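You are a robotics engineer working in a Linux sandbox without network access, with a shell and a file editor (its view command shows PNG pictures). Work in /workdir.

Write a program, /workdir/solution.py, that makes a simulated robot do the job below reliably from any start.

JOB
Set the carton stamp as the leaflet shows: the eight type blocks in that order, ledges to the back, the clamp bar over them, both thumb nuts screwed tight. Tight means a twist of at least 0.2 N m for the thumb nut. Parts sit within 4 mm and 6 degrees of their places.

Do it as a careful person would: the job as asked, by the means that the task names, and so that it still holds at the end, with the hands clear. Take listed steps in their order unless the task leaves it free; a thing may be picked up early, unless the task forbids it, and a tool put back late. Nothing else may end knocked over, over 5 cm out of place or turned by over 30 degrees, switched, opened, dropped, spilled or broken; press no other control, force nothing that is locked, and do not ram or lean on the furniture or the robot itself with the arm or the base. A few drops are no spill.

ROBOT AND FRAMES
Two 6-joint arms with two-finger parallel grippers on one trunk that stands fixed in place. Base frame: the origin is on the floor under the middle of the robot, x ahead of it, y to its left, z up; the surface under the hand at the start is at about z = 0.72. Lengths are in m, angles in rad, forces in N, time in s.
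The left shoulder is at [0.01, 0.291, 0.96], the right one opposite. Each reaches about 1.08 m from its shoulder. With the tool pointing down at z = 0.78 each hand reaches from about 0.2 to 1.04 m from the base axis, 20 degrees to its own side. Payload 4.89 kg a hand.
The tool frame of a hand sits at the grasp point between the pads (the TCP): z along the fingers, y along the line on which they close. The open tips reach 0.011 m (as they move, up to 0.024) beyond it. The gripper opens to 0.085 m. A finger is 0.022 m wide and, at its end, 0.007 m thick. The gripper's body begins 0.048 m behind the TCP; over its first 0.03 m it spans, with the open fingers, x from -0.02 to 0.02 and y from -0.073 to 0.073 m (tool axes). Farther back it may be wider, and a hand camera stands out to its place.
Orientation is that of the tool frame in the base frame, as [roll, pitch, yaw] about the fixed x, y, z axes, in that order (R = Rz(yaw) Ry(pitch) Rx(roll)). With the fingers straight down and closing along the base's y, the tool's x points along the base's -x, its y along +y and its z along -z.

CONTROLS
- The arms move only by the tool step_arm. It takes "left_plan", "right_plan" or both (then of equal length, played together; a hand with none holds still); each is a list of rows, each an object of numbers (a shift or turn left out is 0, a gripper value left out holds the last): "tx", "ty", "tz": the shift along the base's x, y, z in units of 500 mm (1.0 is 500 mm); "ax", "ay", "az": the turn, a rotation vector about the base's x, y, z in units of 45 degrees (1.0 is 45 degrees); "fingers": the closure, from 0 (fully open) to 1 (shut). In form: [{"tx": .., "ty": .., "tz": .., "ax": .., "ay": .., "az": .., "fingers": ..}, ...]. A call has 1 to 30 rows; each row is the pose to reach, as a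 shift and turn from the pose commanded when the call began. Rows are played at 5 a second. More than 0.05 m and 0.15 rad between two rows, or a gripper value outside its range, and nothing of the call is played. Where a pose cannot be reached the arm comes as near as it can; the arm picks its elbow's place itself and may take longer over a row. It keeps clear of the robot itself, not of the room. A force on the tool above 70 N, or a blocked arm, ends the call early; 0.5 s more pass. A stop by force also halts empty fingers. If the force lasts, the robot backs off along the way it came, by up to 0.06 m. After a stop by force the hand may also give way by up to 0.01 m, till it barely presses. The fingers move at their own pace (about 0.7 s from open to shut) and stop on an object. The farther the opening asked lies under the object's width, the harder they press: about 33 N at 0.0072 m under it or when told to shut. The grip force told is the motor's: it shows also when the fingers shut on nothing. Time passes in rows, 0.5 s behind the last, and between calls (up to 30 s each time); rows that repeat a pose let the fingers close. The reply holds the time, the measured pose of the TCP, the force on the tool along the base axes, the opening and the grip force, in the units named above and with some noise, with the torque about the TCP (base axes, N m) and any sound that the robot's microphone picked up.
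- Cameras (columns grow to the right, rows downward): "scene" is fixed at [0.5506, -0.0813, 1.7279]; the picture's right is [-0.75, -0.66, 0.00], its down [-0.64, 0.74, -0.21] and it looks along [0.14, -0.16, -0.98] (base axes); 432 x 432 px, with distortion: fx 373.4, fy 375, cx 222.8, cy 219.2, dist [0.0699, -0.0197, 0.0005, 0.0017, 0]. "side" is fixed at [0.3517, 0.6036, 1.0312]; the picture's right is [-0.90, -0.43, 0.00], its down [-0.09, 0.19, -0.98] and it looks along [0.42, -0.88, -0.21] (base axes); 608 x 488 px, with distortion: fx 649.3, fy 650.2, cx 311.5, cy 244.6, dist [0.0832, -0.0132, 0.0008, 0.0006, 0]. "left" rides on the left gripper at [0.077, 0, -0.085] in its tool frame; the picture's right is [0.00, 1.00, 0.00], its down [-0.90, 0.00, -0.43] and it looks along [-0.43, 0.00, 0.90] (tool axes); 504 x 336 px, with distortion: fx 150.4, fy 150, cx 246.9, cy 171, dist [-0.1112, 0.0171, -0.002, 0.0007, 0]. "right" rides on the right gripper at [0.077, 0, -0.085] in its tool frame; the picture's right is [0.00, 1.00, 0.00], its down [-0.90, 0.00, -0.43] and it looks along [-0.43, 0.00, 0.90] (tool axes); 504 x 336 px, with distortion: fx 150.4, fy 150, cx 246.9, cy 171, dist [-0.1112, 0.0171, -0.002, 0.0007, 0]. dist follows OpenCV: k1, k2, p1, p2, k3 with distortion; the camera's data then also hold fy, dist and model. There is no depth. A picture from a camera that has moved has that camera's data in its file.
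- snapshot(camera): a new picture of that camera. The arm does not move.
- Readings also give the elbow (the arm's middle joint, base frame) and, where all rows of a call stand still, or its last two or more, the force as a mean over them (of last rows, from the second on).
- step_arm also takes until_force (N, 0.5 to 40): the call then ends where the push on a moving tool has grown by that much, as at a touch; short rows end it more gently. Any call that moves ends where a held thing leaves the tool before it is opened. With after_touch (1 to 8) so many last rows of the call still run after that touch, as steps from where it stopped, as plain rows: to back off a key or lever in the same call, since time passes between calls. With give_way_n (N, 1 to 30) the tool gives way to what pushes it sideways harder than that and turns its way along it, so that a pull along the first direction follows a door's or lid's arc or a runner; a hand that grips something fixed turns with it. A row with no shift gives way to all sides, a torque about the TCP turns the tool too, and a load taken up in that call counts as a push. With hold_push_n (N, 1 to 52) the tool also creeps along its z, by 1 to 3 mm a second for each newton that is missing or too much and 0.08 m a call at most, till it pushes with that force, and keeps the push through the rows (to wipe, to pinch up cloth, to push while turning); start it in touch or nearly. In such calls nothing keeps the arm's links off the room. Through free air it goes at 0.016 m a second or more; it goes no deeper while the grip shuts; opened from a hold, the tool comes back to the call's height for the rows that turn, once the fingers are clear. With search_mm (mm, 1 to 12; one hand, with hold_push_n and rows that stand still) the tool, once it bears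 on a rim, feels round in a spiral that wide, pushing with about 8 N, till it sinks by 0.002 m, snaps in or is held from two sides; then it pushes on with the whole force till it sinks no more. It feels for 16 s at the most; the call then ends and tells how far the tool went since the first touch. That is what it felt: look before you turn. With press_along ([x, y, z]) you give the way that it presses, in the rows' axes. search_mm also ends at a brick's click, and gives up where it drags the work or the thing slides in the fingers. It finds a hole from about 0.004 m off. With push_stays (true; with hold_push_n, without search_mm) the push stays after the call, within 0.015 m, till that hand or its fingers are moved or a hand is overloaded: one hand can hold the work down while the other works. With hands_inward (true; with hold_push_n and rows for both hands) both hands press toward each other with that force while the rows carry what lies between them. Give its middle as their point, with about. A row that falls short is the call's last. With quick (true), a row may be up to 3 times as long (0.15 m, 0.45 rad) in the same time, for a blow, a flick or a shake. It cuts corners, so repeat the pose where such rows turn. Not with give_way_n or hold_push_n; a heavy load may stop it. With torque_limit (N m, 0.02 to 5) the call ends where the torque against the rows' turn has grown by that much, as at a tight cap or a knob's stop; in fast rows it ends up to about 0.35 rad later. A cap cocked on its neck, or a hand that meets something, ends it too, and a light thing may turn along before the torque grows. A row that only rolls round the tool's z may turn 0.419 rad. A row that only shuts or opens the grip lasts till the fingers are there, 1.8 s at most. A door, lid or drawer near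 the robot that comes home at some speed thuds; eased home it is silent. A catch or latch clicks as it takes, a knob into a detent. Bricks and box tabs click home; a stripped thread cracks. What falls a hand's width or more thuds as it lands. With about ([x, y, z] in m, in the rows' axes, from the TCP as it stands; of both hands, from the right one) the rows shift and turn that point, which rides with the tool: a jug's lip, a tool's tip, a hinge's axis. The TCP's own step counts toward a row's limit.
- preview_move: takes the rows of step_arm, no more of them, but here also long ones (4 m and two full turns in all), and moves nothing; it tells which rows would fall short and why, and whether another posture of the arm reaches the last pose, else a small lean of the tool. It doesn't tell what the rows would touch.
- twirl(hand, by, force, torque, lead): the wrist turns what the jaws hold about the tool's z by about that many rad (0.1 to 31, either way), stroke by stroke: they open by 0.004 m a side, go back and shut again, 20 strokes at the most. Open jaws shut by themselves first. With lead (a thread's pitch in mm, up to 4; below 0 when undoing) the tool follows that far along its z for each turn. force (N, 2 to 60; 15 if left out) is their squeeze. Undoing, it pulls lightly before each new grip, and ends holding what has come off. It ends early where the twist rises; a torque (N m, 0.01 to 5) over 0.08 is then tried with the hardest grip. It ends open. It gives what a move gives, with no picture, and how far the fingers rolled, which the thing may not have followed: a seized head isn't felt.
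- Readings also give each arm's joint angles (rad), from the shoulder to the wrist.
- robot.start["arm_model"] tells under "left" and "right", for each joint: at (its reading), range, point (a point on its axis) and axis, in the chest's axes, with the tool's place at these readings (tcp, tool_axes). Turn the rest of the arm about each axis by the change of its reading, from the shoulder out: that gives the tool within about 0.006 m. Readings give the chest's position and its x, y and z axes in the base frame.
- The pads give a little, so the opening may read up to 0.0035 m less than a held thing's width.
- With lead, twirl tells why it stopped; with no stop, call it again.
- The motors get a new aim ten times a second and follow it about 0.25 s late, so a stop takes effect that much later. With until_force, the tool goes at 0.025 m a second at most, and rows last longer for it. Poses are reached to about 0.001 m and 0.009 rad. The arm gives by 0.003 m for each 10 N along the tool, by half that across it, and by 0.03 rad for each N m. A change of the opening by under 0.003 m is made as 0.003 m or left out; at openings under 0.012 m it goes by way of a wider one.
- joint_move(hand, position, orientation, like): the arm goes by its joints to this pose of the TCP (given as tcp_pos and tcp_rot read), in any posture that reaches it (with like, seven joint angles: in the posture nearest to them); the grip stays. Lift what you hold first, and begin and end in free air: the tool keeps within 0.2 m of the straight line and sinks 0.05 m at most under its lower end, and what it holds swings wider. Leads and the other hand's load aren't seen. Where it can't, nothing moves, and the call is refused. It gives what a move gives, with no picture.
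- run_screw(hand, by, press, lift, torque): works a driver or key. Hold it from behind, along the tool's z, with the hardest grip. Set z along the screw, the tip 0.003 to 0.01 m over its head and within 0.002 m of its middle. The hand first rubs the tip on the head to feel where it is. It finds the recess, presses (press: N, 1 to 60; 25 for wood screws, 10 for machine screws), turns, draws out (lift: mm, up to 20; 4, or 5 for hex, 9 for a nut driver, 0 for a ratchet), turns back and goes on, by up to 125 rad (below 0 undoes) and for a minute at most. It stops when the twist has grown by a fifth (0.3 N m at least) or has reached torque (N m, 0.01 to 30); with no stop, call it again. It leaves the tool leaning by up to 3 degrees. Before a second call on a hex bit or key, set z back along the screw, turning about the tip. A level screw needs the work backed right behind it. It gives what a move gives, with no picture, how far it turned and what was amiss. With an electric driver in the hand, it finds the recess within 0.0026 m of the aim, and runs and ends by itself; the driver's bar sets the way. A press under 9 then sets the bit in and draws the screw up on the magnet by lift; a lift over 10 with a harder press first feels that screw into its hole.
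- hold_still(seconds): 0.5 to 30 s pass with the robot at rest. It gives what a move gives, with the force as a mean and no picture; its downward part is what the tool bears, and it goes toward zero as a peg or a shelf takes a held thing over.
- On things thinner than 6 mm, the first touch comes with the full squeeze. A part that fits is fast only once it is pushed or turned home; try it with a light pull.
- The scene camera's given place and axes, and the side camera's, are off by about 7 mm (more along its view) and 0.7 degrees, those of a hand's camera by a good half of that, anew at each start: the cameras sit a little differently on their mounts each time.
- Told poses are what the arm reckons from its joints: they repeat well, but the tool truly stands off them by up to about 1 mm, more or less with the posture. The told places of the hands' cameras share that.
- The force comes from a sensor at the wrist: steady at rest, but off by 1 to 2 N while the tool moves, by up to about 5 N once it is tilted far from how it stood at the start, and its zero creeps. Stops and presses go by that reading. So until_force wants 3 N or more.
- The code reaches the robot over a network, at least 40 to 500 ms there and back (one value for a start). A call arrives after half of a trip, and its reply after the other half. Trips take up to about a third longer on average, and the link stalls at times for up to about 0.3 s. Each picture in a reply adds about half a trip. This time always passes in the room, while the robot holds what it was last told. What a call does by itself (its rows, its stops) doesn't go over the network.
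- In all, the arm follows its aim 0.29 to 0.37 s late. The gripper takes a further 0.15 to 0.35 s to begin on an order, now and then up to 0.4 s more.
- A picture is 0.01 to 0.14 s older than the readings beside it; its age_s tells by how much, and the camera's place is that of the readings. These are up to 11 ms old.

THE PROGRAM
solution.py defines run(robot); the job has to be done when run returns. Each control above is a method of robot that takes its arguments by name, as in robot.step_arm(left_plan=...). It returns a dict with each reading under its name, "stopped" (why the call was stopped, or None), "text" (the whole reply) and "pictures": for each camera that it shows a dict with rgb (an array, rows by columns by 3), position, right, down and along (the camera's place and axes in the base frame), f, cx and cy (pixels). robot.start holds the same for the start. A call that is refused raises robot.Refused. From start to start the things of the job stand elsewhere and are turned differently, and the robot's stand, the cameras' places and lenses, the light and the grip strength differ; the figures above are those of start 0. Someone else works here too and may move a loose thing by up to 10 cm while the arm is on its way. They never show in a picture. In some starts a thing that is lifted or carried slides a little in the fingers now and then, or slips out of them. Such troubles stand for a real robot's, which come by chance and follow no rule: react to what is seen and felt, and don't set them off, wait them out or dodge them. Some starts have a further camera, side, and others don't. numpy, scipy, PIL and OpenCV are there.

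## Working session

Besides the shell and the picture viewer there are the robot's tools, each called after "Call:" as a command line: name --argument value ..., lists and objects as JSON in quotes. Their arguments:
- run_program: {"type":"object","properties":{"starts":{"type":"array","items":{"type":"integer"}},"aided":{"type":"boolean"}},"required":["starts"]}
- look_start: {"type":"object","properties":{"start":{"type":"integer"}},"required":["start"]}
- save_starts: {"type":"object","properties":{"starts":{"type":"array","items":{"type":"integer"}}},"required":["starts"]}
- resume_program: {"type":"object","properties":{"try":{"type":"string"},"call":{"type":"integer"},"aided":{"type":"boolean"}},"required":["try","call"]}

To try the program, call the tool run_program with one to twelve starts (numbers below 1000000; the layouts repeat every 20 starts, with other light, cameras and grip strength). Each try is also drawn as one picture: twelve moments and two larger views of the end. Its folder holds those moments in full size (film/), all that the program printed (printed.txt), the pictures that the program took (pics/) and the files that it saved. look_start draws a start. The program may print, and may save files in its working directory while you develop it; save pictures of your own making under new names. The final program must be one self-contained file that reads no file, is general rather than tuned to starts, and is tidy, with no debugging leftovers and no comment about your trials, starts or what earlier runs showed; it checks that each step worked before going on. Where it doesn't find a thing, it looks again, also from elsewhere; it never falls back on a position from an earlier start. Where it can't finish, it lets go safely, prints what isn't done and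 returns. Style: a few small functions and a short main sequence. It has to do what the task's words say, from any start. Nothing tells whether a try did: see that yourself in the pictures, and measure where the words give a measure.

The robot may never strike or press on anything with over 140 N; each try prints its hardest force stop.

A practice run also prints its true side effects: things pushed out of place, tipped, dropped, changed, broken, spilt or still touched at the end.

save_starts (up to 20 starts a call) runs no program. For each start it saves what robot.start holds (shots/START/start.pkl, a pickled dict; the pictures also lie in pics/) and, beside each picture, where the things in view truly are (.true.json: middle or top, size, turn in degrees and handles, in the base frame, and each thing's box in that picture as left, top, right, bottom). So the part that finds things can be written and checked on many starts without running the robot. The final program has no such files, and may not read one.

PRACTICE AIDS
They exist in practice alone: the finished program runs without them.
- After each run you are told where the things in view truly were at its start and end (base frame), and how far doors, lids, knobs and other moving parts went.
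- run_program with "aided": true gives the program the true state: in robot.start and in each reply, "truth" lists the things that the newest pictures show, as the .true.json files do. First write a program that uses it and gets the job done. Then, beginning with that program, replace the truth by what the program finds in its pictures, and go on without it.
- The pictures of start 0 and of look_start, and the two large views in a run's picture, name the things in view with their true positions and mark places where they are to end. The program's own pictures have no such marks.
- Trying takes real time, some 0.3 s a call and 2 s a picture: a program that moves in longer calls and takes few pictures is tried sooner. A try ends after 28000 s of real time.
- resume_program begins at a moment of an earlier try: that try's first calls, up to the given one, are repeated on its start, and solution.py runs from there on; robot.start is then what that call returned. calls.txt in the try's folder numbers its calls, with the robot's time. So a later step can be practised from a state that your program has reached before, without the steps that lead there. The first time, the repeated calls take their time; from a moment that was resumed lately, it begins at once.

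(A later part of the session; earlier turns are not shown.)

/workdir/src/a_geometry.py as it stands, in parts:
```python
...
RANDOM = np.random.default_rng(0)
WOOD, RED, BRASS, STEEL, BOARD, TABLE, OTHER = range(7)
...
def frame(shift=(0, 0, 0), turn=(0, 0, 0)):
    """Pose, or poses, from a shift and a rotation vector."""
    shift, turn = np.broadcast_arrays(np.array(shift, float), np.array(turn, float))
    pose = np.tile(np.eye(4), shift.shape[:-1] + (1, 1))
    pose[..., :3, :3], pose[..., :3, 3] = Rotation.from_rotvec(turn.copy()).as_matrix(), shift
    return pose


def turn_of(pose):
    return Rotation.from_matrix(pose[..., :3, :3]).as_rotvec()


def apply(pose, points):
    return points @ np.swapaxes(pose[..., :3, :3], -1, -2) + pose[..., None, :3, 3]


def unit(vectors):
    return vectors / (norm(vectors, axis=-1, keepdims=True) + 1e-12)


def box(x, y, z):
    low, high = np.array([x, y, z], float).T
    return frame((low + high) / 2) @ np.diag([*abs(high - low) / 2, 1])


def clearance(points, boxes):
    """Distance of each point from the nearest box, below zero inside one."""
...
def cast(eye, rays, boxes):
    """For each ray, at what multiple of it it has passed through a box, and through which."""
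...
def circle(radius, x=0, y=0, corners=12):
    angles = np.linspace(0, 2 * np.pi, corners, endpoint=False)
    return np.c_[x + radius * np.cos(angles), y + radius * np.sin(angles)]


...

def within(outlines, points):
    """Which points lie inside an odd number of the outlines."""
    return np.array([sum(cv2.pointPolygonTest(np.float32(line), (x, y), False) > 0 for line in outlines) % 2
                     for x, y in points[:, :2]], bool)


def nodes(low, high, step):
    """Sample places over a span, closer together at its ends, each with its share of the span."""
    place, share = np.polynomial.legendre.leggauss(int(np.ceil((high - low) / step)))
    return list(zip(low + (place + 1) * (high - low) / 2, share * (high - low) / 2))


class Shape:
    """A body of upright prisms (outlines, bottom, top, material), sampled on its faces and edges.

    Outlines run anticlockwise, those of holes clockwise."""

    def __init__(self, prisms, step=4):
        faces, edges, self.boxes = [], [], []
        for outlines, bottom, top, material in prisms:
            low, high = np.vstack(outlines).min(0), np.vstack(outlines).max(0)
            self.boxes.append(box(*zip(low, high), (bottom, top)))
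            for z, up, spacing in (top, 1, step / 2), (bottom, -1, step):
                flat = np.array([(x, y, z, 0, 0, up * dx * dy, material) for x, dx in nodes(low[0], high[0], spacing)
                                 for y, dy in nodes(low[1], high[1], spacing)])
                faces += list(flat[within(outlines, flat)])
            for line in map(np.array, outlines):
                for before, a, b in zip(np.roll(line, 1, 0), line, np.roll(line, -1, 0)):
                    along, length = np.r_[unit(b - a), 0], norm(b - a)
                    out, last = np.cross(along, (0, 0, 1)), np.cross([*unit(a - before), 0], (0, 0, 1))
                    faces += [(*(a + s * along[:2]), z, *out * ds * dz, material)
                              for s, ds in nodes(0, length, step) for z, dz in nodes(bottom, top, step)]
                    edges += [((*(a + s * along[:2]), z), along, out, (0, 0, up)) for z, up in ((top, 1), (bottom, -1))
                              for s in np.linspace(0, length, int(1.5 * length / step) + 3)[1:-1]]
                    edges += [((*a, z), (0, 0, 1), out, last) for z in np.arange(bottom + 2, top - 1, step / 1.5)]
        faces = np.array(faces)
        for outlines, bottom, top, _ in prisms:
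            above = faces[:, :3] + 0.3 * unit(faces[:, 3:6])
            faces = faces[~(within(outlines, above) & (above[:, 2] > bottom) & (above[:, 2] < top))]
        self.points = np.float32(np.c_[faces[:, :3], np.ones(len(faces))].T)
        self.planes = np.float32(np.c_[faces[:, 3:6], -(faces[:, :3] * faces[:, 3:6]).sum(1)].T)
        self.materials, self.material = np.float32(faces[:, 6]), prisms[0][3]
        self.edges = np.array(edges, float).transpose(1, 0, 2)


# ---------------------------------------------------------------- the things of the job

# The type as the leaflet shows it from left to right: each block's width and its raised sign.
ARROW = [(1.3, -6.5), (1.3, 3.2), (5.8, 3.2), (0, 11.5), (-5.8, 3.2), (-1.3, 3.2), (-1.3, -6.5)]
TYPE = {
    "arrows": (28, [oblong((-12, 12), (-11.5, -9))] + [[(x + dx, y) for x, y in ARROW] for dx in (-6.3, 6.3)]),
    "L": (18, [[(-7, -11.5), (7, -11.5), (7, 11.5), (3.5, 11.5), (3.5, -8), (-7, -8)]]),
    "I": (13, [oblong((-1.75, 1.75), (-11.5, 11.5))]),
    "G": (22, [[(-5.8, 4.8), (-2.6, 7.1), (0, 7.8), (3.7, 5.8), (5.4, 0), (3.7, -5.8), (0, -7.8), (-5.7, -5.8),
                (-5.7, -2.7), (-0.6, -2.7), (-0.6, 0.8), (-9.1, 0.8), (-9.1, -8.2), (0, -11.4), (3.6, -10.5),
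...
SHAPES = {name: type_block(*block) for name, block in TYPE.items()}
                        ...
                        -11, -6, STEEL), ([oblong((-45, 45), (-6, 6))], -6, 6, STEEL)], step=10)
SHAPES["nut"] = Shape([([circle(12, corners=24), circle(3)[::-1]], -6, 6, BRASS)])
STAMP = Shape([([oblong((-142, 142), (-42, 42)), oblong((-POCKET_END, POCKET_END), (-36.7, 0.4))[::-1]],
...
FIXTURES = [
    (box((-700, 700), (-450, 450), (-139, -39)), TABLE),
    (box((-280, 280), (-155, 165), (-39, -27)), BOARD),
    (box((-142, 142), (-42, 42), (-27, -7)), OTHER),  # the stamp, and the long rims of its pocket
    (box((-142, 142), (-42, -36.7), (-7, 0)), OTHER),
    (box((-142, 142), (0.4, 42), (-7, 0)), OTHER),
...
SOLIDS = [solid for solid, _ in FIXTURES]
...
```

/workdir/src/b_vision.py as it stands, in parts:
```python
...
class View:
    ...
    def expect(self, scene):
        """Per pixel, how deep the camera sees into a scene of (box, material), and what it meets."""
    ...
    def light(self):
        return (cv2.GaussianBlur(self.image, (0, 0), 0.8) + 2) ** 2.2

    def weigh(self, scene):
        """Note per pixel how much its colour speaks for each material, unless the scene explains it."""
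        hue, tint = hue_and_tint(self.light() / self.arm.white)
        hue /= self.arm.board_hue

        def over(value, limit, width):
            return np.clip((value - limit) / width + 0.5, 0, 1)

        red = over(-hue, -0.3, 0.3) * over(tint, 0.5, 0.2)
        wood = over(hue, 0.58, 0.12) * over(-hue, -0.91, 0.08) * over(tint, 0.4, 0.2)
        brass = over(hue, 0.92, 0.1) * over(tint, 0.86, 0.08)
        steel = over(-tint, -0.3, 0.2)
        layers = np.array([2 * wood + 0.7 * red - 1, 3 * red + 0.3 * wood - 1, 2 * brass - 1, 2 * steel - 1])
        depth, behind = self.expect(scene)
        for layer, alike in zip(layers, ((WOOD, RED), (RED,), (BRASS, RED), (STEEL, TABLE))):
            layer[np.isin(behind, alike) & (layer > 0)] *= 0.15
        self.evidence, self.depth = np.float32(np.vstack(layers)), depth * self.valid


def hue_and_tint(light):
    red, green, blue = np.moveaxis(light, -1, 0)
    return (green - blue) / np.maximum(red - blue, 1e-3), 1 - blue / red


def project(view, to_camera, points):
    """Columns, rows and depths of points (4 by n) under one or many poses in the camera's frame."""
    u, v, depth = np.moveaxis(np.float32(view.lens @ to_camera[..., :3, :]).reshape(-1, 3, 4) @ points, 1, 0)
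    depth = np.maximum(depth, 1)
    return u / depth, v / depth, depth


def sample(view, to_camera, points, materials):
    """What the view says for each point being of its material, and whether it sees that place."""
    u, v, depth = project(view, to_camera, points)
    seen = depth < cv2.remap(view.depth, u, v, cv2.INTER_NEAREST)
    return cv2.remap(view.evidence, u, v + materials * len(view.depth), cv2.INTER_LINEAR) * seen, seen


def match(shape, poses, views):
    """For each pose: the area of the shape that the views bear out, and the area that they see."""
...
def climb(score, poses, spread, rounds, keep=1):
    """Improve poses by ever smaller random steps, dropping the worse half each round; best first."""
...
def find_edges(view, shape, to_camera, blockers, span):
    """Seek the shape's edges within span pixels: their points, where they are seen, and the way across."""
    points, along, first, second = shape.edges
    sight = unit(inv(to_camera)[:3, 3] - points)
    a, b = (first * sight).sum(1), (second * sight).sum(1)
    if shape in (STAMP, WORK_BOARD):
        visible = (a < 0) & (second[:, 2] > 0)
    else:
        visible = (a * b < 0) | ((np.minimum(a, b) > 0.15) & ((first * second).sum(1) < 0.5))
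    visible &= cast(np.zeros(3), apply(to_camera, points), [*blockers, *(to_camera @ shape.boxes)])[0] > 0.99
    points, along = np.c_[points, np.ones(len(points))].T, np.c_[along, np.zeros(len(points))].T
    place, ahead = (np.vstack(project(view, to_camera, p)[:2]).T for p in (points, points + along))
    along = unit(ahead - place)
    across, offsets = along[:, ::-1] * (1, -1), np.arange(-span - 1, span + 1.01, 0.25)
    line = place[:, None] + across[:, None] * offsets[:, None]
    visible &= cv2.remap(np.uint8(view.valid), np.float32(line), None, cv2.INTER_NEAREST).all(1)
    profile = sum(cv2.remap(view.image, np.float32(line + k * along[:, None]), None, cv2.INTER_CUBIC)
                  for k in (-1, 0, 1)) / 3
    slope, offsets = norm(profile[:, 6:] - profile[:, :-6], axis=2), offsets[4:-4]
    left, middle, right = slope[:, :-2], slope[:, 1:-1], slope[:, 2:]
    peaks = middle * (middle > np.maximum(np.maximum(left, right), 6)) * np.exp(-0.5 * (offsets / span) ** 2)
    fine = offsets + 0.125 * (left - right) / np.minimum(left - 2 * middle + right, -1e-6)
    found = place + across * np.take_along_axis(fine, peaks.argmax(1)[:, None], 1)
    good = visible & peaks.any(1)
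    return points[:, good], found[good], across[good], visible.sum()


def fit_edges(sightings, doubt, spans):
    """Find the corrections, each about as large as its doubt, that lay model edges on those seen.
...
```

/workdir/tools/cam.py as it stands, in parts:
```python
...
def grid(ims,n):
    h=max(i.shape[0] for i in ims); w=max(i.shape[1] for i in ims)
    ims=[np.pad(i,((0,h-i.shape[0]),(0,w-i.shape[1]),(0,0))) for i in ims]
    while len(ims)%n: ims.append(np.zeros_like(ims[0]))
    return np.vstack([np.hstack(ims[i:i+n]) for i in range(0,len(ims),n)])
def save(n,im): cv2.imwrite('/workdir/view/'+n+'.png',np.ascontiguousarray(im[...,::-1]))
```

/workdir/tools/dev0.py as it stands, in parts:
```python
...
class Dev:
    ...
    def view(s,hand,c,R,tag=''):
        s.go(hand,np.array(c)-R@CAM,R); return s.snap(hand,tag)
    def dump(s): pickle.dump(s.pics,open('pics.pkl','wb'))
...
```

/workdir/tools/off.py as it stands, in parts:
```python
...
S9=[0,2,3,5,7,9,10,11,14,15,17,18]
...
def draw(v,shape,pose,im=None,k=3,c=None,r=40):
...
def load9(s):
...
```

View /workdir/view/a.png

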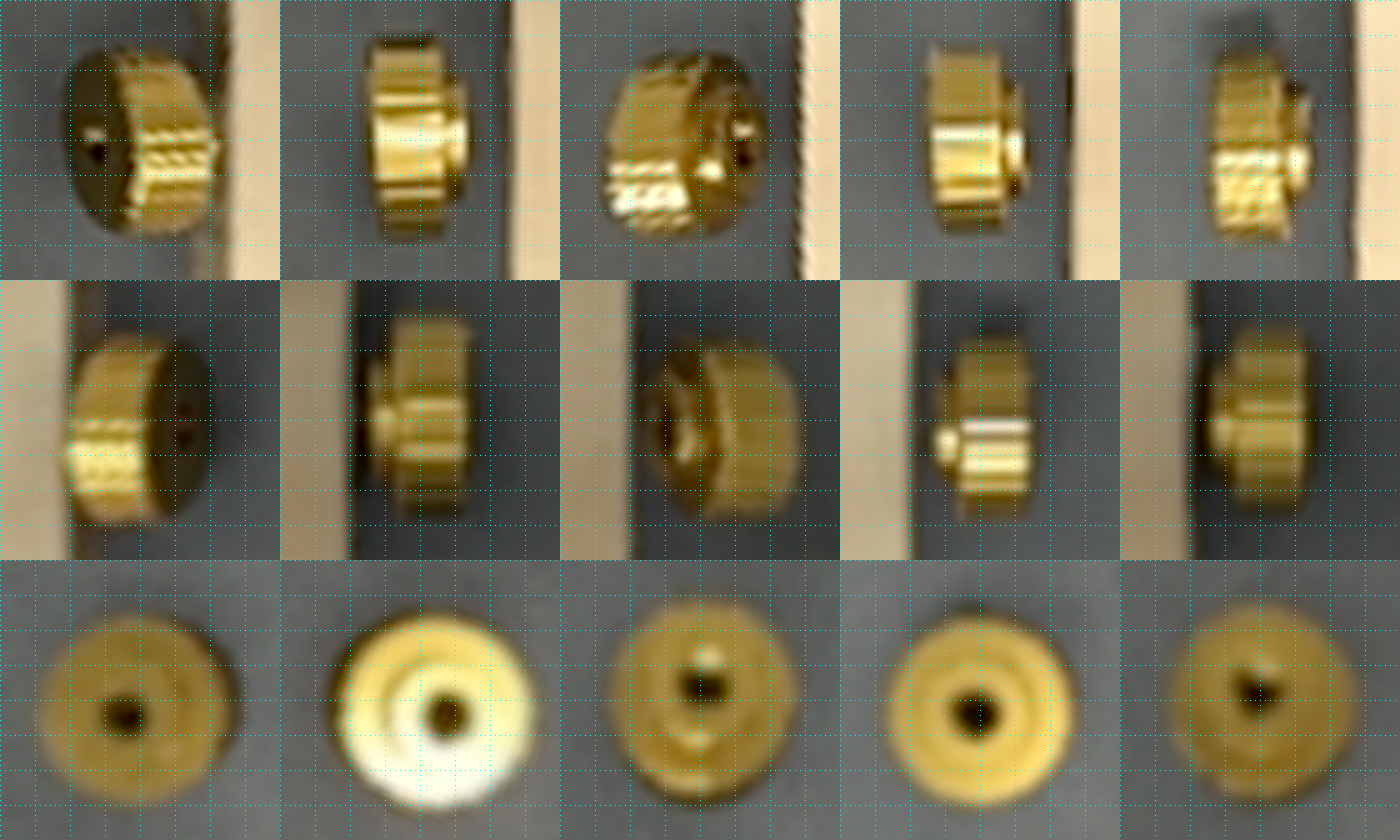

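```bash
cd /workdir
python - <<'EOF'
import re
s=open('src/a_geometry.py').read()
s=s.replace('''SHAPES["nut"] = Shape([([circle(12, corners=24), circle(3)[::-1]], -6, 6, BRASS)])''','''SHAPES["nut"] = Shape([([circle(13, corners=24), circle(3)[::-1]], -3, 6, BRASS),
                       ([circle(7.5), circle(3)[::-1]], -6, -3, BRASS)])''')
open('src/a_geometry.py','w').write(s)
s=open('src/b_vision.py').read()
s=s.replace('''        wood = over(hue, 0.58, 0.12) * over(-hue, -0.91, 0.08) * over(tint, 0.4, 0.2)
        brass = over(hue, 0.92, 0.1) * over(tint, 0.86, 0.08)
''','''        brass = over(hue + 3 * tint, 3.62, 0.1) * over(tint, 0.85, 0.08)
        wood = over(hue, 0.58, 0.12) * over(-hue, -0.91, 0.08) * over(tint, 0.4, 0.2) * (1 - brass)
        brass = np.maximum(brass, 0.6 * over(self.image[..., 1], 240, 20))
''')
s+='''

def gap(shape, poses, solids):
    """How far the shape floats above the nearest solid in each pose, or sinks into it."""
    return clearance(apply(poses, shape.corners), solids).min(-1)


def rested(shape, pose, solids):
    """The pose laid flat on what is under it, if it is nearly so."""
    axis = abs(pose[2, :3]).argmax()
    lean = np.cross(pose[:3, axis] * np.sign(pose[2, axis]), (0, 0, 1))
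    flat = frame(pose[:3, 3], lean) @ frame(turn=turn_of(pose))
    heights = [height for height in (-39, -27, -7, 0) if abs(apply(flat, shape.corners)[:, 2].min() - height) < 1.5]
    if not heights or abs(apply(flat, shape.corners) - apply(pose, shape.corners)).max() > 2:
        return pose
    return frame((0, 0, heights[0] - apply(flat, shape.corners)[:, 2].min())) @ flat


def polish(shape, pose, views, solids, doubt=(2, 2, 2, 0.08, 0.08, 0.08)):
    """The pose refined by the shape's edges, and the share of them that fit."""
    def sightings(x):
        return [(view, shape, inv(view.pose) @ pose @ frame(x[:3], x[3:]),
                 inv(view.pose) @ [*(view.arm.base @ view.fingers), *solids]) for view in views]

    x, fitting = fit_edges(sightings, doubt, (2.5, 1.5, 1.2))
    return pose @ frame(x[:3], x[3:]), fitting


def recognise(names, place, views, solids):
    """For each of the named shapes: its best pose near the place, its score, and its share borne out."""
    shape = SHAPES[names[len(names) // 2]]
    size = abs(shape.corners).max()
    solids = [solid for solid in solids if clearance(place[None], [solid])[0] < 2 * size + 10]

    def score(poses):
        misfit = (abs(gap(shape, poses, solids)) - 0.5).clip(0)
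        return match(shape, poses, views)[0] / len(views) - 1.5 * size * misfit

    flat = frame(turn=np.outer(RANDOM.uniform(0, 2 * np.pi, 400), (0, 0, 1)))
    if names == ["bar"]:
        poses, spread = flat @ frame(np.outer(RANDOM.uniform(-120, 120, 400), (1, 0, 0))), (20, 6, 4, .04, .02, .08)
    else:
        sides = frame(turn=Rotation.create_group("O").as_rotvec())
        poses = np.concatenate([flat[:100], flat[100:] @ sides[np.arange(300) % 24],
                                frame(turn=Rotation.random(300, RANDOM).as_rotvec())])
        spread = (4, 4, 4, 0.2, 0.2, 0.2)
    poses = climb(score, frame(place) @ poses, spread, 7, keep=12)
    poses = (poses[:, None] @ frame(turn=[(0, 0, 0), (0, 0, np.pi), (np.pi, 0, 0)])).reshape(-1, 4, 4)
    readings = {}
    for name in names:
        shape = SHAPES[name]
        pose, fitting = polish(shape, climb(score, poses, np.multiply(spread, 0.4), 8, keep=3)[0], views, solids)
        agreed, area = match(shape, pose[None], views)
        readings[name] = rested(shape, pose, solids), score(pose[None])[0], agreed[0] / (area[0] + 1), fitting
    return readings
'''
open('src/b_vision.py','w').write(s)
s=open('src/a_geometry.py').read()
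s=s.replace('''        self.edges = np.array(edges''','''        self.corners = np.array([(*corner, z) for outlines, bottom, top, _ in prisms for z in (bottom, top)
                                 for corner in cv2.convexHull(np.float32(np.vstack(outlines)))[:, 0]])
        self.edges = np.array(edges''')
open('src/a_geometry.py','w').write(s)
EOF
cat >> tools/off.py <<'EOF'
CEN={'nut':(0,0,0),'bar':(0,0,-2.5)}
def err(k,pose,tr):
    k='nut' if k[:3]=='nut' else k
    d=apply(pose,np.array([CEN.get(k,(0,4,1.25))],float))[0]-tr[0]
    tilt=np.degrees(np.arccos(np.clip(pose[2,2],-1,1))); yaw=np.degrees(np.arctan2(pose[1,0],pose[0,0]))-90
    per=180 if k=='bar' else 360
    return d,tilt-tr[2],0 if k=='nut' or tr[2]>60 else (yaw-tr[1]+per/2)%per-per/2
EOF
cat > tools/t4.py <<'EOF'
exec(open('/workdir/tools/off.py').read())
out={}
for s in S9[int(sys.argv[1])::2]:
    V,TR=load9(s); V=[v for v in V if v.tag=='survey']
    for v in V: v.weigh(FIXTURES)
    t=time.time(); E=[]
    for k,tr in TR.items():
        hand='left' if tr[0][0]<0 else 'right'
        W=[v for v in V if v.hand==hand and sample(v,inv(v.pose),np.float32([*tr[0],1])[:,None],0)[1].all()]
        W=sorted(W,key=lambda v:norm(v.pose[:3,3]-tr[0]))[:6]
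        names=['nut'] if k[:3]=='nut' else ['bar'] if k=='bar' else list(TYPE)
        R=recognise(names,tr[0]+RANDOM.normal(size=3)*3,W,SOLIDS); o=sorted(R,key=lambda n:-R[n][1]); b=R[o[0]]
        d,dt,dy=err(k,b[0],tr); out[s,k]=R
        marg=b[1]-R[o[1]][1] if len(o)>1 else 999
        if o[0][:3]!=k[:3] or norm(d)>1.8 or abs(dt)>4 or abs(dy)>3 or marg<15: print(s,k,'tilt',tr[2],'->',o[:2],d,'%.0f %.0f sc %.0f m %.0f q %.2f e %.2f'%(dt,dy,b[1],marg,b[2],b[3]))
        else: E.append([*abs(d),abs(dy),b[2],b[3],marg])
    print('start',s,'mean',np.mean(E,0)[:6],'min',np.min(E,0)[4:],round(time.time()-t,1))
pickle.dump(out,open(f'/tmp/poses{sys.argv[1]}.pkl','wb'))
EOF
export OMP_NUM_THREADS=1 OPENBLAS_NUM_THREADS=1; python tools/t4.py 0 > /tmp/o0 2>&1 & python tools/t4.py 1 > /tmp/o1 2>&1; wait; cat /tmp/o0 /tmp/o1
```

```text
0 arrows tilt 0 -> ['arrows', 'wine glass'] [-0.98 -1.72 -0.25] 0 -0 sc 749 m 146 q 0.72 e 0.81
0 nut9 tilt 0 -> ['nut'] [ 0.72 -0.56  3.95] 170 0 sc 312 m 999 q 0.59 e 0.66
0 nut10 tilt 0 -> ['nut'] [-0.33 -0.65  2.65] 173 0 sc 241 m 999 q 0.41 e 0.49
start 0 mean [0.68 1.09 0.25 0.37 0.78 0.76] min [ 0.65  0.7  30.9 ] 21.2
3 I tilt 0 -> ['I', 'L'] [-1.33  1.53 -0.15] 7 0 sc 515 m 116 q 0.68 e 0.55
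3 nut9 tilt 0 -> ['nut'] [ 0.6  -0.19  3.82] 167 0 sc 317 m 999 q 0.54 e 0.59
3 nut10 tilt 56 -> ['nut'] [-0.32 -0.02  0.7 ] 9 0 sc 238 m 999 q 0.55 e 0.51
start 3 mean [0.42 0.26 0.28 0.34 0.75 0.81] min [ 0.59  0.75 39.85] 25.5
7 arrows tilt 23 -> ['arrows', 'wine glass'] [-0.08 -1.38  1.36] -1 1 sc 733 m 95 q 0.69 e 0.74
7 wine glass tilt 26 -> ['wine glass', 'F'] [ 0.36 -1.67  0.67] -0 1 sc 846 m 179 q 0.79 e 0.75
7 nut9 tilt 0 -> ['nut'] [-0.22 -0.34  3.53] 176 0 sc 204 m 999 q 0.41 e 0.53
7 nut10 tilt 0 -> ['nut'] [-0.74 -0.43  4.19] 172 0 sc 285 m 999 q 0.57 e 0.61
start 7 mean [0.53 0.75 0.29 0.46 0.78 0.79] min [ 0.69  0.73 56.6 ] 18.1
10 arrows tilt 90 -> ['wine glass', 'arrows'] [-4.66 -1.22 -3.25] 90 0 sc 780 m 7 q 0.72 e 0.40
10 nut9 tilt 29 -> ['nut'] [-0.01 -0.98 -0.27] 144 0 sc 227 m 999 q 0.44 e 0.53
10 nut10 tilt 31 -> ['nut'] [-1.19 -0.68  1.2 ] 9 0 sc 218 m 999 q 0.48 e 0.57
start 10 mean [0.34 0.73 0.25 0.27 0.8  0.81] min [ 0.72  0.76 20.  ] 17.9
14 nut10 tilt 0 -> ['nut'] [-0.07  0.17  3.01] 174 0 sc 295 m 999 q 0.51 e 0.59
start 14 mean [0.49 0.74 0.25 0.22 0.74 0.73] min [ 0.55  0.66 34.82] 15.0
17 nut9 tilt 32 -> ['nut'] [-1.44 -0.45  1.9 ] 110 0 sc 214 m 999 q 0.44 e 0.49
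17 nut10 tilt 0 -> ['nut'] [-0.02  0.23  3.56] 178 0 sc 478 m 999 q 0.80 e 0.49
start 17 mean [0.4  0.34 0.45 0.21 0.76 0.71] min [ 0.56  0.59 27.68] 19.1
2 arrows tilt 0 -> ['I', 'L'] [ 1.93 -5.19 -1.2 ] 160 64 sc -63 m 73 q -0.09 e 0.23
2 nut9 tilt 90 -> ['nut'] [-1.31  0.8   0.96] 9 0 sc -25 m 999 q -0.06 e 0.48
2 nut10 tilt 0 -> ['nut'] [0.44 0.24 3.34] 173 0 sc 229 m 999 q 0.42 e 0.50
start 2 mean [0.43 0.33 0.25 0.39 0.77 0.71] min [ 0.68  0.58 37.61] 20.1
5 nut9 tilt 0 -> ['nut'] [ 0.15 -0.8   3.29] 176 0 sc 158 m 999 q 0.33 e 0.56
5 nut10 tilt 0 -> ['nut'] [1.03 0.92 6.47] 140 0 sc 177 m 999 q 0.34 e 0.28
5 nut11 tilt 0 -> ['nut'] [0.52 1.03 7.22] 73 0 sc -71 m 999 q -0.24 e 0.32
start 5 mean [0.34 0.36 0.32 0.28 0.74 0.72] min [ 0.57  0.66 18.41] 26.7
9 A tilt 90 -> ['A', 'wine glass'] [-0.57 -0.72  0.  ] -0 0 sc 795 m 8 q 0.77 e 0.66
9 R tilt 90 -> ['F', 'R'] [-0.73 -1.07  0.  ] -0 0 sc 675 m 1 q 0.80 e 0.58
9 nut9 tilt 0 -> ['nut'] [ 0.33 -0.71  3.84] 174 0 sc 211 m 999 q 0.43 e 0.60
9 nut10 tilt 0 -> ['nut'] [-0.62 -0.65  4.18] 173 0 sc 292 m 999 q 0.56 e 0.65
start 9 mean [0.73 0.86 0.29 0.36 0.76 0.8 ] min [ 0.65  0.74 17.79] 18.0
11 arrows tilt 90 -> ['arrows', 'R'] [-0.94 -0.04  0.  ] 0 0 sc 571 m 2 q 0.48 e 0.58
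11 nut9 tilt 31 -> ['nut'] [-0.48  0.84 -3.  ] 149 0 sc 201 m 999 q 0.42 e 0.46
11 nut10 tilt 90 -> ['nut'] [ 1.64  0.91 -0.2 ] -4 0 sc 103 m 999 q 0.25 e 0.48
start 11 mean [0.26 0.29 0.28 0.67 0.79 0.77] min [ 0.67  0.72 44.09] 17.2
15 L tilt 90 -> ['I', 'L'] [ 1.07 -0.13  1.65] -1 0 sc 464 m 5 q 0.52 e 0.58
15 G tilt 90 -> ['I', 'G'] [ 0.65  0.35 -1.63] 6 0 sc 472 m 9 q 0.59 e 0.37
15 nut9 tilt 0 -> ['nut'] [0.07 0.04 3.45] 171 0 sc 157 m 999 q 0.32 e 0.51
15 nut10 tilt 32 -> ['nut'] [-0.7  -0.73  0.03] 8 0 sc 237 m 999 q 0.54 e 0.58
start 15 mean [0.48 0.49 0.39 0.25 0.8  0.75] min [ 0.7   0.68 29.57] 15.5
18 G tilt 90 -> ['G', 'A'] [ 1.06 -1.48  0.  ] 0 0 sc 569 m 30 q 0.53 e 0.62
18 nut9 tilt 0 -> ['nut'] [-0.31 -1.37  3.71] 172 0 sc 176 m 999 q 0.38 e 0.51
18 nut10 tilt 52 -> ['nut'] [0.73 2.1  0.38] 13 0 sc 255 m 999 q 0.63 e 0.52
start 18 mean [0.46 0.63 0.43 0.5  0.8  0.79] min [ 0.67  0.73 52.16] 18.7
```

```bash
cd /workdir && cat > tools/t5.py <<'EOF'
exec(open('/workdir/tools/off.py').read())
R={**pickle.load(open('/tmp/poses0.pkl','rb')),**pickle.load(open('/tmp/poses1.pkl','rb'))}
D={k:[] for k in('wood','brass','board','stamp','table','bar')}
def mask(v,pts):
    q=np.vstack(project(v,inv(v.pose),np.c_[pts,np.ones(len(pts))].T)[:2]).T; m=np.zeros(v.valid.shape,np.uint8)
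    if abs(q).max()<3000: cv2.fillConvexPoly(m,cv2.convexHull(np.int32(q*16)),1,shift=4)
    return m
for s in S9:
    if s in(2,5): continue
    V,TR=load9(s); V=[v for v in V if v.tag=='survey']
    for v in V:
        L=v.light()/v.arm.white; hue,tint=hue_and_tint(L); F=np.dstack([hue/v.arm.board_hue,tint,np.log(L[...,0])]); dep,beh=v.expect(FIXTURES)
        ok=v.valid&(np.arange(336)[:,None]<210); allm=0
        for k,tr in TR.items():
            n=k[:3] if k[:3]=='nut' else k; pose=R[s,k][n][0]; c=SHAPES[n].corners
            allm=allm|mask(v,apply(pose,c))
            if norm(v.pose[:3,3]-tr[0])<260: D[{'nut':'brass','bar':'bar'}.get(n,'wood')].append(F[ok&(cv2.erode(mask(v,apply(pose,c[:48 if n=='nut' else 8])),np.ones((4,4)))>0)])
        near=(cv2.dilate(allm,np.ones((25,25)))>0)&(cv2.dilate(allm,np.ones((4,4)))==0)&ok
        er=lambda m:cv2.erode(np.uint8(m),np.ones((5,5)))>0
        D['board'].append(F[near&er(beh==BOARD)]); D['table'].append(F[near&er(beh==TABLE)]); D['stamp'].append(F[ok&er(beh==OTHER)&(allm==0)][::10])
D={k:np.vstack(d) for k,d in D.items()}; pickle.dump(D,open('/tmp/col.pkl','wb'))
ims=[]
for a,ra in((0,(0,1.5)),(2,(-3,4))):
  for k,d in D.items():
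    H=np.histogram2d(-d[:,1],d[:,a],(75,60),((-1,.5),ra))[0]; H=np.log1p(H/H.max()*300)/np.log(301)
    im=cv2.resize(cv2.applyColorMap(np.uint8(H*255),cv2.COLORMAP_INFERNO)[...,::-1],(240,450),interpolation=0).copy(); im[::30,::3]=120; im[::3,::(16 if a==0 else 34)]=120; cv2.putText(im,k,(5,440),0,.6,(255,255,255)); im[:,0]=255; ims.append(im)
save('a',grid(ims,6))
EOF
export OMP_NUM_THREADS=1 OPENBLAS_NUM_THREADS=1; rm view/a.png; python tools/t5.py
```

```text
(no output)
```

View /workdir/view/a.png

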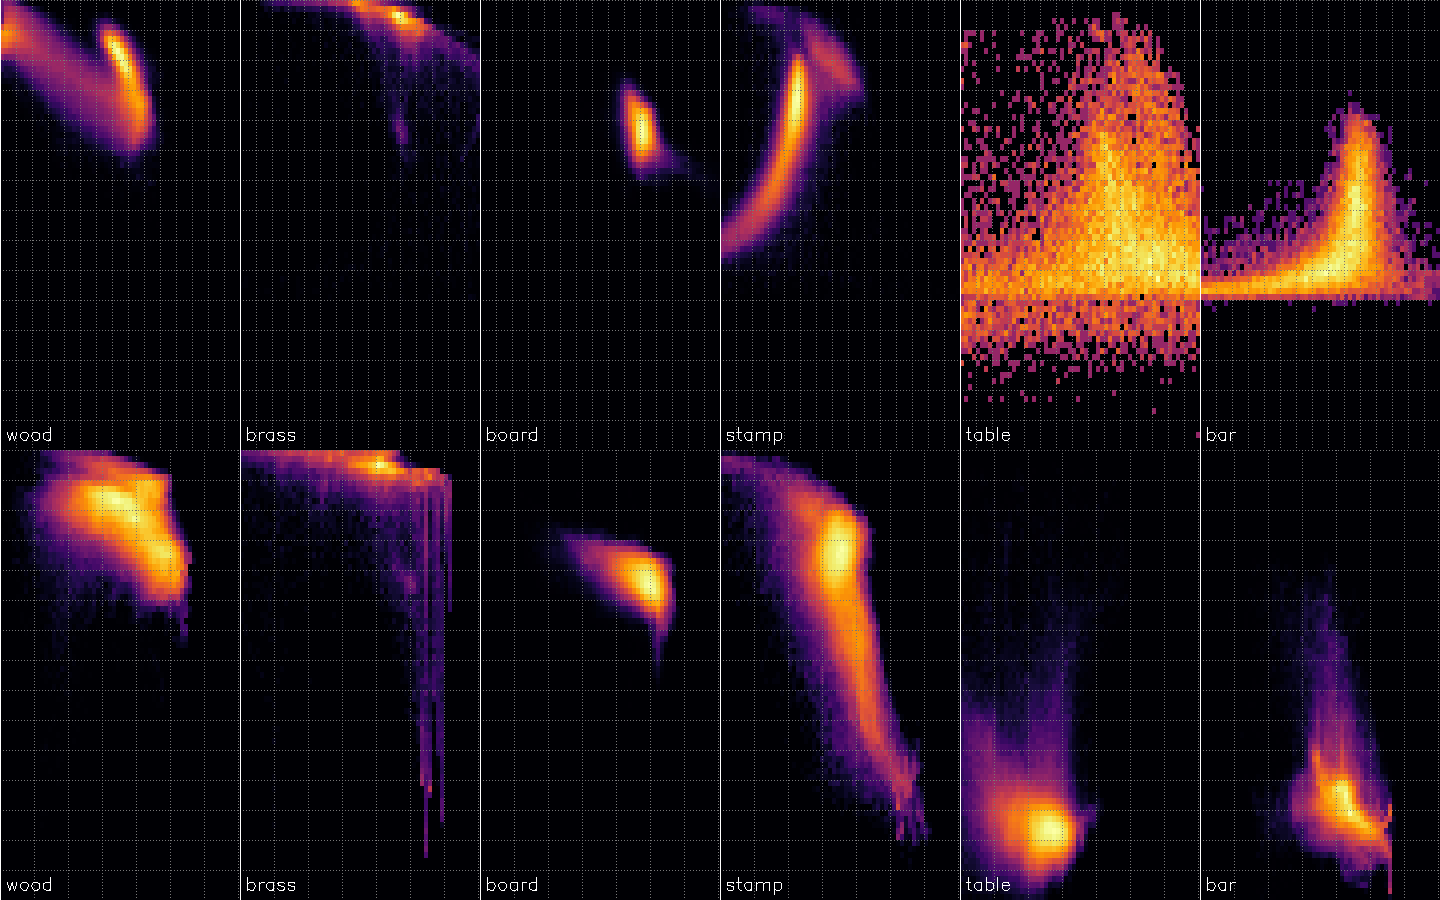

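```bash
cd /workdir && python - <<'EOF'
s=open('src/b_vision.py').read()
s=s.replace('''        brass = over(hue + 3 * tint, 3.62, 0.1) * over(tint, 0.85, 0.08)
        wood = over(hue, 0.58, 0.12) * over(-hue, -0.91, 0.08) * over(tint, 0.4, 0.2) * (1 - brass)
''','''        brass = over(tint + 0.55 * hue, 1.33, 0.06) * over(tint, 0.6, 0.2)
        wood = over(hue, 0.58, 0.12) * over(-hue - 0.3 * tint, -1.12, 0.08) * over(tint, 0.4, 0.2) * (1 - brass)
''')
s=s.replace("- 1.5 * size * misfit","- 60 * misfit")
s=s.replace('''        pose, fitting = polish(shape, climb(score, poses, np.multiply(spread, 0.4), 8, keep=3)[0], views, solids)
        agreed, area = match(shape, pose[None], views)
        readings[name] = rested(shape, pose, solids), score(pose[None])[0], agreed[0] / (area[0] + 1), fitting
''','''        best = climb(score, poses, np.multiply(spread, 0.4), 8, keep=3)[0]
        guesses = [best, best @ frame((0, 0, 3), (np.pi, 0, 0))] if name == "nut" else [best]
        fits, fitting = map(np.array, zip(*[polish(shape, guess, views, solids) for guess in guesses]))
        scores, (agreed, area) = score(fits) + 400 * fitting, match(shape, fits, views)
        k = scores.argmax()
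        readings[name] = rested(shape, fits[k], solids), scores[k], agreed[k] / (area[k] + 1), fitting[k]
''')
open('src/b_vision.py','w').write(s)
s=open('src/a_geometry.py').read()
s=s.replace('''                    faces += [(*(a + s * along[:2]), z, *out * ds * dz, material)
                              for s, ds in nodes(0, length, step) for z, dz in nodes(bottom, top, step)]
''','''                    if material == RED or np.ptp(line) > 20:
                        faces += [(*(a + s * along[:2]), z, *out * ds * dz, material)
                                  for s, ds in nodes(0, length, step) for z, dz in nodes(bottom, top, step)]
''')
open('src/a_geometry.py','w').write(s)
EOF
sed -i "s/        hand='left' if/        if len(sys.argv)>2 and k[:3]!=sys.argv[2]: continue\n        hand='left' if/; s/    print('start',s,/    if E: print('start',s,/" tools/t4.py
export OMP_NUM_THREADS=1 OPENBLAS_NUM_THREADS=1; python tools/t4.py 0 nut > /tmp/o0 2>&1 & python tools/t4.py 1 nut > /tmp/o1 2>&1; wait; cat /tmp/o0 /tmp/o1
```

```text
0 nut10 tilt 0 -> ['nut'] [-0.44 -1.46  4.2 ] 172 0 sc 570 m 999 q 0.68 e 0.52
start 0 mean [0.8  0.15 0.   0.   0.85 0.66] min [  0.85   0.66 999.  ] 1.4
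3 nut9 tilt 0 -> ['nut'] [ 0.98 -0.19  3.23] 165 0 sc 701 m 999 q 0.85 e 0.58
3 nut10 tilt 56 -> ['nut'] [ 0.01 -1.65  2.23] 69 0 sc 463 m 999 q 0.65 e 0.45
7 nut10 tilt 0 -> ['nut'] [-0.5  -0.25  3.79] 165 0 sc 640 m 999 q 0.86 e 0.54
start 7 mean [0.18 0.05 0.   0.   0.59 0.58] min [  0.59   0.58 999.  ] 0.9
10 nut9 tilt 29 -> ['nut'] [ 0.03 -1.   -0.15] 145 0 sc 484 m 999 q 0.71 e 0.55
10 nut10 tilt 31 -> ['nut'] [ 1.17 -0.48  3.21] 114 0 sc 540 m 999 q 0.74 e 0.60
14 nut10 tilt 0 -> ['nut'] [-0.35 -0.04  3.17] 171 0 sc 588 m 999 q 0.68 e 0.55
start 14 mean [0.32 1.01 0.   0.   0.84 0.65] min [  0.84   0.65 999.  ] 0.9
17 nut9 tilt 32 -> ['nut'] [-1.29 -0.65  2.32] 118 0 sc 520 m 999 q 0.69 e 0.53
17 nut10 tilt 0 -> ['nut'] [-0.05  0.11  3.72] 175 0 sc 697 m 999 q 0.94 e 0.49
start 2 mean [0.08 0.57 0.08 0.   0.57 0.65] min [  0.5    0.53 999.  ] 1.6
5 nut10 tilt 0 -> ['nut'] [0.07 0.15 3.44] 166 0 sc 403 m 999 q 0.45 e 0.42
5 nut11 tilt 0 -> ['nut'] [-1.   -0.46  6.96] 104 0 sc 137 m 999 q -0.00 e 0.43
start 5 mean [0.16 0.4  0.   0.   0.52 0.61] min [  0.52   0.61 999.  ] 1.1
start 9 mean [0.79 0.63 0.   0.   0.68 0.68] min [  0.56   0.63 999.  ] 0.9
11 nut9 tilt 31 -> ['nut'] [-0.49 -0.22 -3.  ] 149 0 sc 449 m 999 q 0.64 e 0.50
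11 nut10 tilt 90 -> ['nut'] [ 1.45 -0.02 -0.03] 74 0 sc 369 m 999 q 0.39 e 0.40
15 nut9 tilt 0 -> ['nut'] [ 1.41 -0.88  3.98] 146 0 sc 355 m 999 q 0.59 e 0.40
15 nut10 tilt 32 -> ['nut'] [ 0.99 -0.6   1.65] 115 0 sc 527 m 999 q 0.74 e 0.56
18 nut9 tilt 0 -> ['nut'] [-0.11 -1.77  1.01] 9 0 sc 536 m 999 q 0.72 e 0.58
18 nut10 tilt 52 -> ['nut'] [ 1.61 -1.45  1.54] 71 0 sc 499 m 999 q 0.77 e 0.55
```

```bash
cd /workdir && cat > tools/t3.py <<'EOF'
exec(open('/workdir/tools/off.py').read())
ims=[]
for s,k in [(3,'nut9'),(17,'nut10'),(7,'nut10')]:
    V,TR=load9(s); c=TR[k][0]; hand='left' if c[0]<0 else 'right'; V=[v for v in V if v.hand==hand]
    for v in V: v.weigh(FIXTURES)
    W=[v for v in V if sample(v,inv(v.pose),np.float32([*c,1])[:,None],0)[1].all()]
    W=sorted(W,key=lambda v:norm(v.pose[:3,3]-c))[:12]
    T,e=polish(SHAPES['nut'],frame(c),W,SOLIDS); print(T[:3,3]-c,turn_of(T),e)
    for P in (T,T@frame((0,0,3),(np.pi,0,0))): print(match(SHAPES['nut'],P[None],W),polish(SHAPES['nut'],P,W,SOLIDS)[1])
    for v in W[1::2]: ims.append(draw(v,SHAPES['nut'],T,k=5,r=24))
save('a',grid(ims,6))
EOF
export OMP_NUM_THREADS=1 OPENBLAS_NUM_THREADS=1; rm view/a.png; python tools/t3.py
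```

```text
[ 0.54 -0.39  1.  ] [ 0.03 -0.04 -0.02] 0.6824281150159744
(array([4697.3], dtype=float32), array([5503.08], dtype=float32)) 0.6730769230769231
(array([5357.93], dtype=float32), array([6289.4], dtype=float32)) 0.6585365853658537
[0.02 0.27 0.7 ] [ 0.07 -0.03 -0.02] 0.5655794587092297
(array([4878.76], dtype=float32), array([5421.41], dtype=float32)) 0.5662734212352533
(array([5745.19], dtype=float32), array([6300.04], dtype=float32)) 0.5338245144005358
[-0.35 -0.01  0.65] [ 0.02 -0.06  0.01] 0.6430048242591316
(array([4084.69], dtype=float32), array([5587.16], dtype=float32)) 0.6319396847155586
(array([4914.65], dtype=float32), array([6529.36], dtype=float32)) 0.6116248348745046
```

View /workdir/view/a.png

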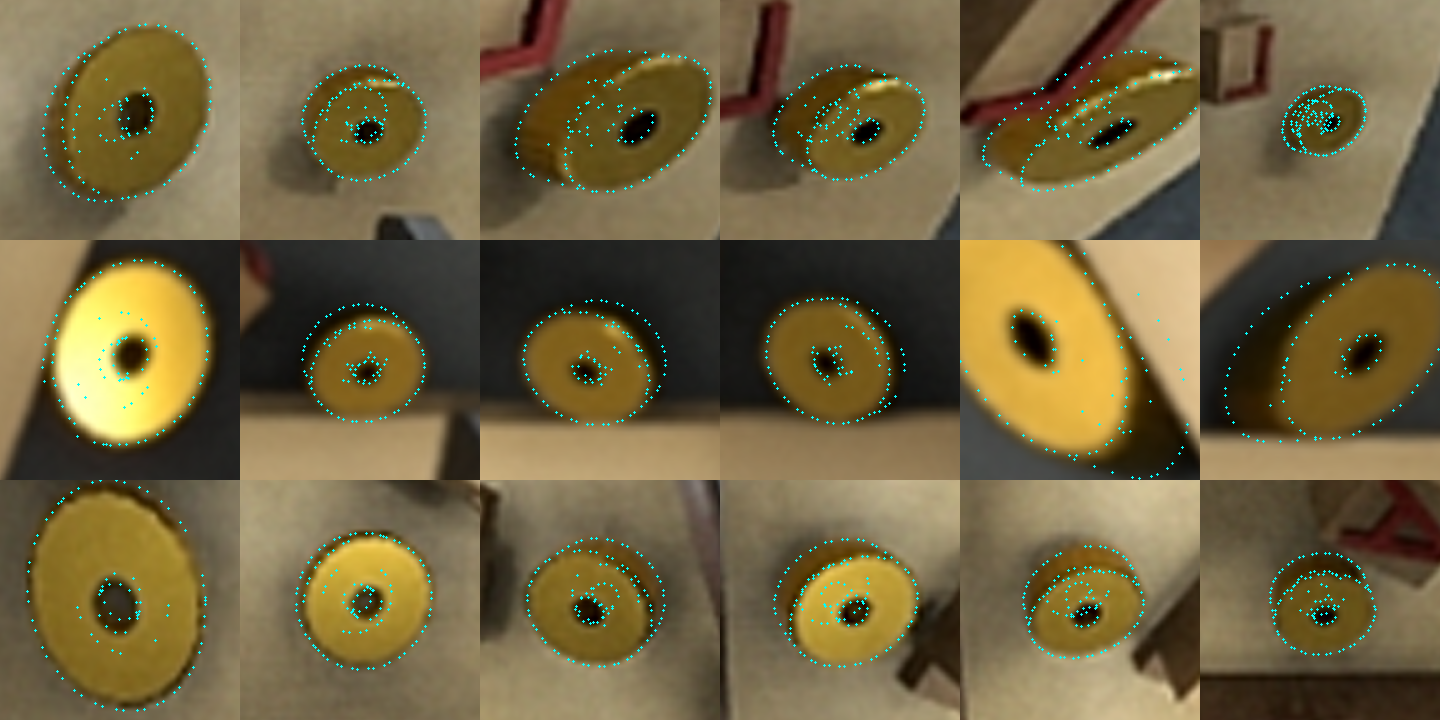

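```bash
cd /workdir && python - <<'EOF'
s=open('src/a_geometry.py').read()
a=s.index('def within('); b=s.index('def nodes(')
s=s[:a]+s[b:]
a=s.index('class Shape:'); b=s.index('# ---------------------------------------------------------------- the things')
s=s[:a]+'''class Shape:
    """A body of upright prisms (outlines, bottom, top, material), sampled on its faces and edges.

    Outlines run anticlockwise, those of holes clockwise."""

    def __init__(self, prisms, step=4):
        faces, edges, corners, self.boxes, self.layers = [], [], [], [], []
        for outlines, bottom, top, material in prisms:
            hull = cv2.convexHull(np.float32(np.vstack(outlines)))[:, 0]
            low, high = hull.min(0), hull.max(0)
            plan = np.zeros(np.int32(8 * (high - low + 2))[::-1], np.uint8)
            cv2.fillPoly(plan, [np.int32(np.rint(8 * (line - low + 1))) for line in outlines], 1)
            self.layers.append((plan.T > 0, low - 1, bottom, top))
            self.boxes.append(box(*zip(low, high), (bottom, top)))
            corners += [(*corner, z) for z in (bottom, top) for corner in hull]
            faces += [(x, y, z, 0, 0, up * dx * dy, material) for z, up in ((top, 1), (bottom, -1))
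                      for x, dx in nodes(low[0], high[0], step / 2) for y, dy in nodes(low[1], high[1], step / 2)]
            for line in map(np.array, outlines):
                for before, a, b in zip(np.roll(line, 1, 0), line, np.roll(line, -1, 0)):
                    along, length = np.r_[unit(b - a), 0], norm(b - a)
                    out, last = np.cross(along, (0, 0, 1)), np.cross([*unit(a - before), 0], (0, 0, 1))
                    if material == RED or np.ptp(line, axis=0).max() > 20:
                        faces += [(*(a + s * along[:2]), z, *out * ds * dz, material)
                                  for s, ds in nodes(0, length, step) for z, dz in nodes(bottom, top, step)]
                    edges += [((*(a + s * along[:2]), z), along, out, (0, 0, up)) for z, up in ((top, 1), (bottom, -1))
                              for s in np.linspace(0, length, int(1.5 * length / step) + 3)[1:-1]]
                    edges += [((*a, z), (0, 0, 1), out, last) for z in np.arange(bottom + 2, top - 1, step / 1.5)]
        faces = np.array(faces)
        skin = 0.2 * unit(faces[:, 3:6])
        faces = faces[self.contains(faces[:, :3] - skin) & ~self.contains(faces[:, :3] + skin)]
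        self.points = np.float32(np.c_[faces[:, :3], np.ones(len(faces))].T)
        self.planes = np.float32(np.c_[faces[:, 3:6], -(faces[:, :3] * faces[:, 3:6]).sum(1)].T)
        self.materials, self.material = np.float32(faces[:, 6]), prisms[0][3]
        self.corners, self.edges = np.array(corners), np.array(edges, float).transpose(1, 0, 2)

    def contains(self, points):
        inside = False
        for plan, origin, bottom, top in self.layers:
            cell = np.int32(np.rint(8 * (points[..., :2] - origin))).clip(0, np.subtract(plan.shape, 1))
            inside = inside | plan[cell[..., 0], cell[..., 1]] & (points[..., 2] > bottom) & (points[..., 2] < top)
        return inside


'''+s[b:]
s=s.replace("circle(13, corners=24), circle(3)[::-1]], -3, 6","circle(12.7, corners=24), circle(3)[::-1]], -3, 6")
open('src/a_geometry.py','w').write(s)
s=open('src/b_vision.py').read()
s=s.replace('''    visible &= cast(np.zeros(3), apply(to_camera, points), [*blockers, *(to_camera @ shape.boxes)])[0] > 0.99
''','''    visible &= ~shape.contains(points + np.multiply.outer((1, 2.5, 5, 9, 15), sight)).any(0)
    visible &= cast(np.zeros(3), apply(to_camera, points), blockers)[0] > 0.99
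''')
open('src/b_vision.py','w').write(s)
EOF
export OMP_NUM_THREADS=1 OPENBLAS_NUM_THREADS=1; python tools/t3.py; python tools/t4.py 0 nut > /tmp/o0 2>&1 & python tools/t4.py 1 nut > /tmp/o1 2>&1; wait; cat /tmp/o0 /tmp/o1
```

```text
[ 0.54 -0.51  1.07] [ 0.04 -0.02  0.  ] 0.8249258160237388
(array([4850.32], dtype=float32), array([5473.06], dtype=float32)) 0.8248031496062992
(array([4916.04], dtype=float32), array([5645.36], dtype=float32)) 0.6744186046511628
[ 0.07 -0.    0.74] [ 0.04 -0.02  0.01] 0.7141292442497261
(array([4992.76], dtype=float32), array([5373.35], dtype=float32)) 0.7153679653679653
(array([5161.68], dtype=float32), array([5554.54], dtype=float32)) 0.5352323838080959
[-0.47 -0.06  0.81] [ 0.04 -0.04 -0.02] 0.7791798107255521
(array([4288.22], dtype=float32), array([5535.8], dtype=float32)) 0.7875
(array([4416.35], dtype=float32), array([5740.01], dtype=float32)) 0.6212121212121212
start 0 mean [0.49 0.96 0.   0.   0.8  0.81] min [  0.69   0.79 999.  ] 1.4
3 nut10 tilt 56 -> ['nut'] [-0.75 -0.4   0.22] 5 0 sc 544 m 999 q 0.80 e 0.66
start 3 mean [0.47 0.49 0.   0.   0.88 0.82] min [  0.88   0.82 999.  ] 1.1
start 7 mean [0.31 0.41 0.   0.   0.75 0.76] min [  0.65   0.74 999.  ] 1.2
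start 10 mean [0.38 0.87 1.17 0.   0.8  0.79] min [  0.76   0.78 999.  ] 1.1
14 nut9 tilt 180 -> ['nut'] [ 0.65 -1.33  1.86] -6 0 sc 643 m 999 q 0.86 e 0.63
start 14 mean [0.23 0.02 0.   0.   0.69 0.78] min [  0.69   0.78 999.  ] 1.4
start 17 mean [0.09 0.39 0.1  0.   0.84 0.73] min [  0.74   0.72 999.  ] 1.2
start 2 mean [0.04 0.44 0.12 0.   0.62 0.76] min [  0.56   0.71 999.  ] 1.3
5 nut10 tilt 0 -> ['nut'] [-0.2  -0.05  0.46] 9 0 sc 432 m 999 q 0.43 e 0.60
5 nut11 tilt 0 -> ['nut'] [-1.93 -0.81  7.5 ] 99 0 sc 158 m 999 q -0.04 e 0.42
start 5 mean [0.23 0.97 0.   0.   0.61 0.81] min [  0.61   0.81 999.  ] 1.2
start 9 mean [0.76 0.74 0.   0.   0.72 0.81] min [  0.62   0.79 999.  ] 1.1
start 11 mean [0.24 0.41 0.41 0.   0.67 0.72] min [  0.55   0.66 999.  ] 1.0
start 15 mean [0.43 0.65 0.06 0.   0.69 0.74] min [  0.61   0.73 999.  ] 1.1
start 18 mean [0.66 1.17 0.34 0.   0.76 0.75] min [  0.76   0.74 999.  ] 1.1
```

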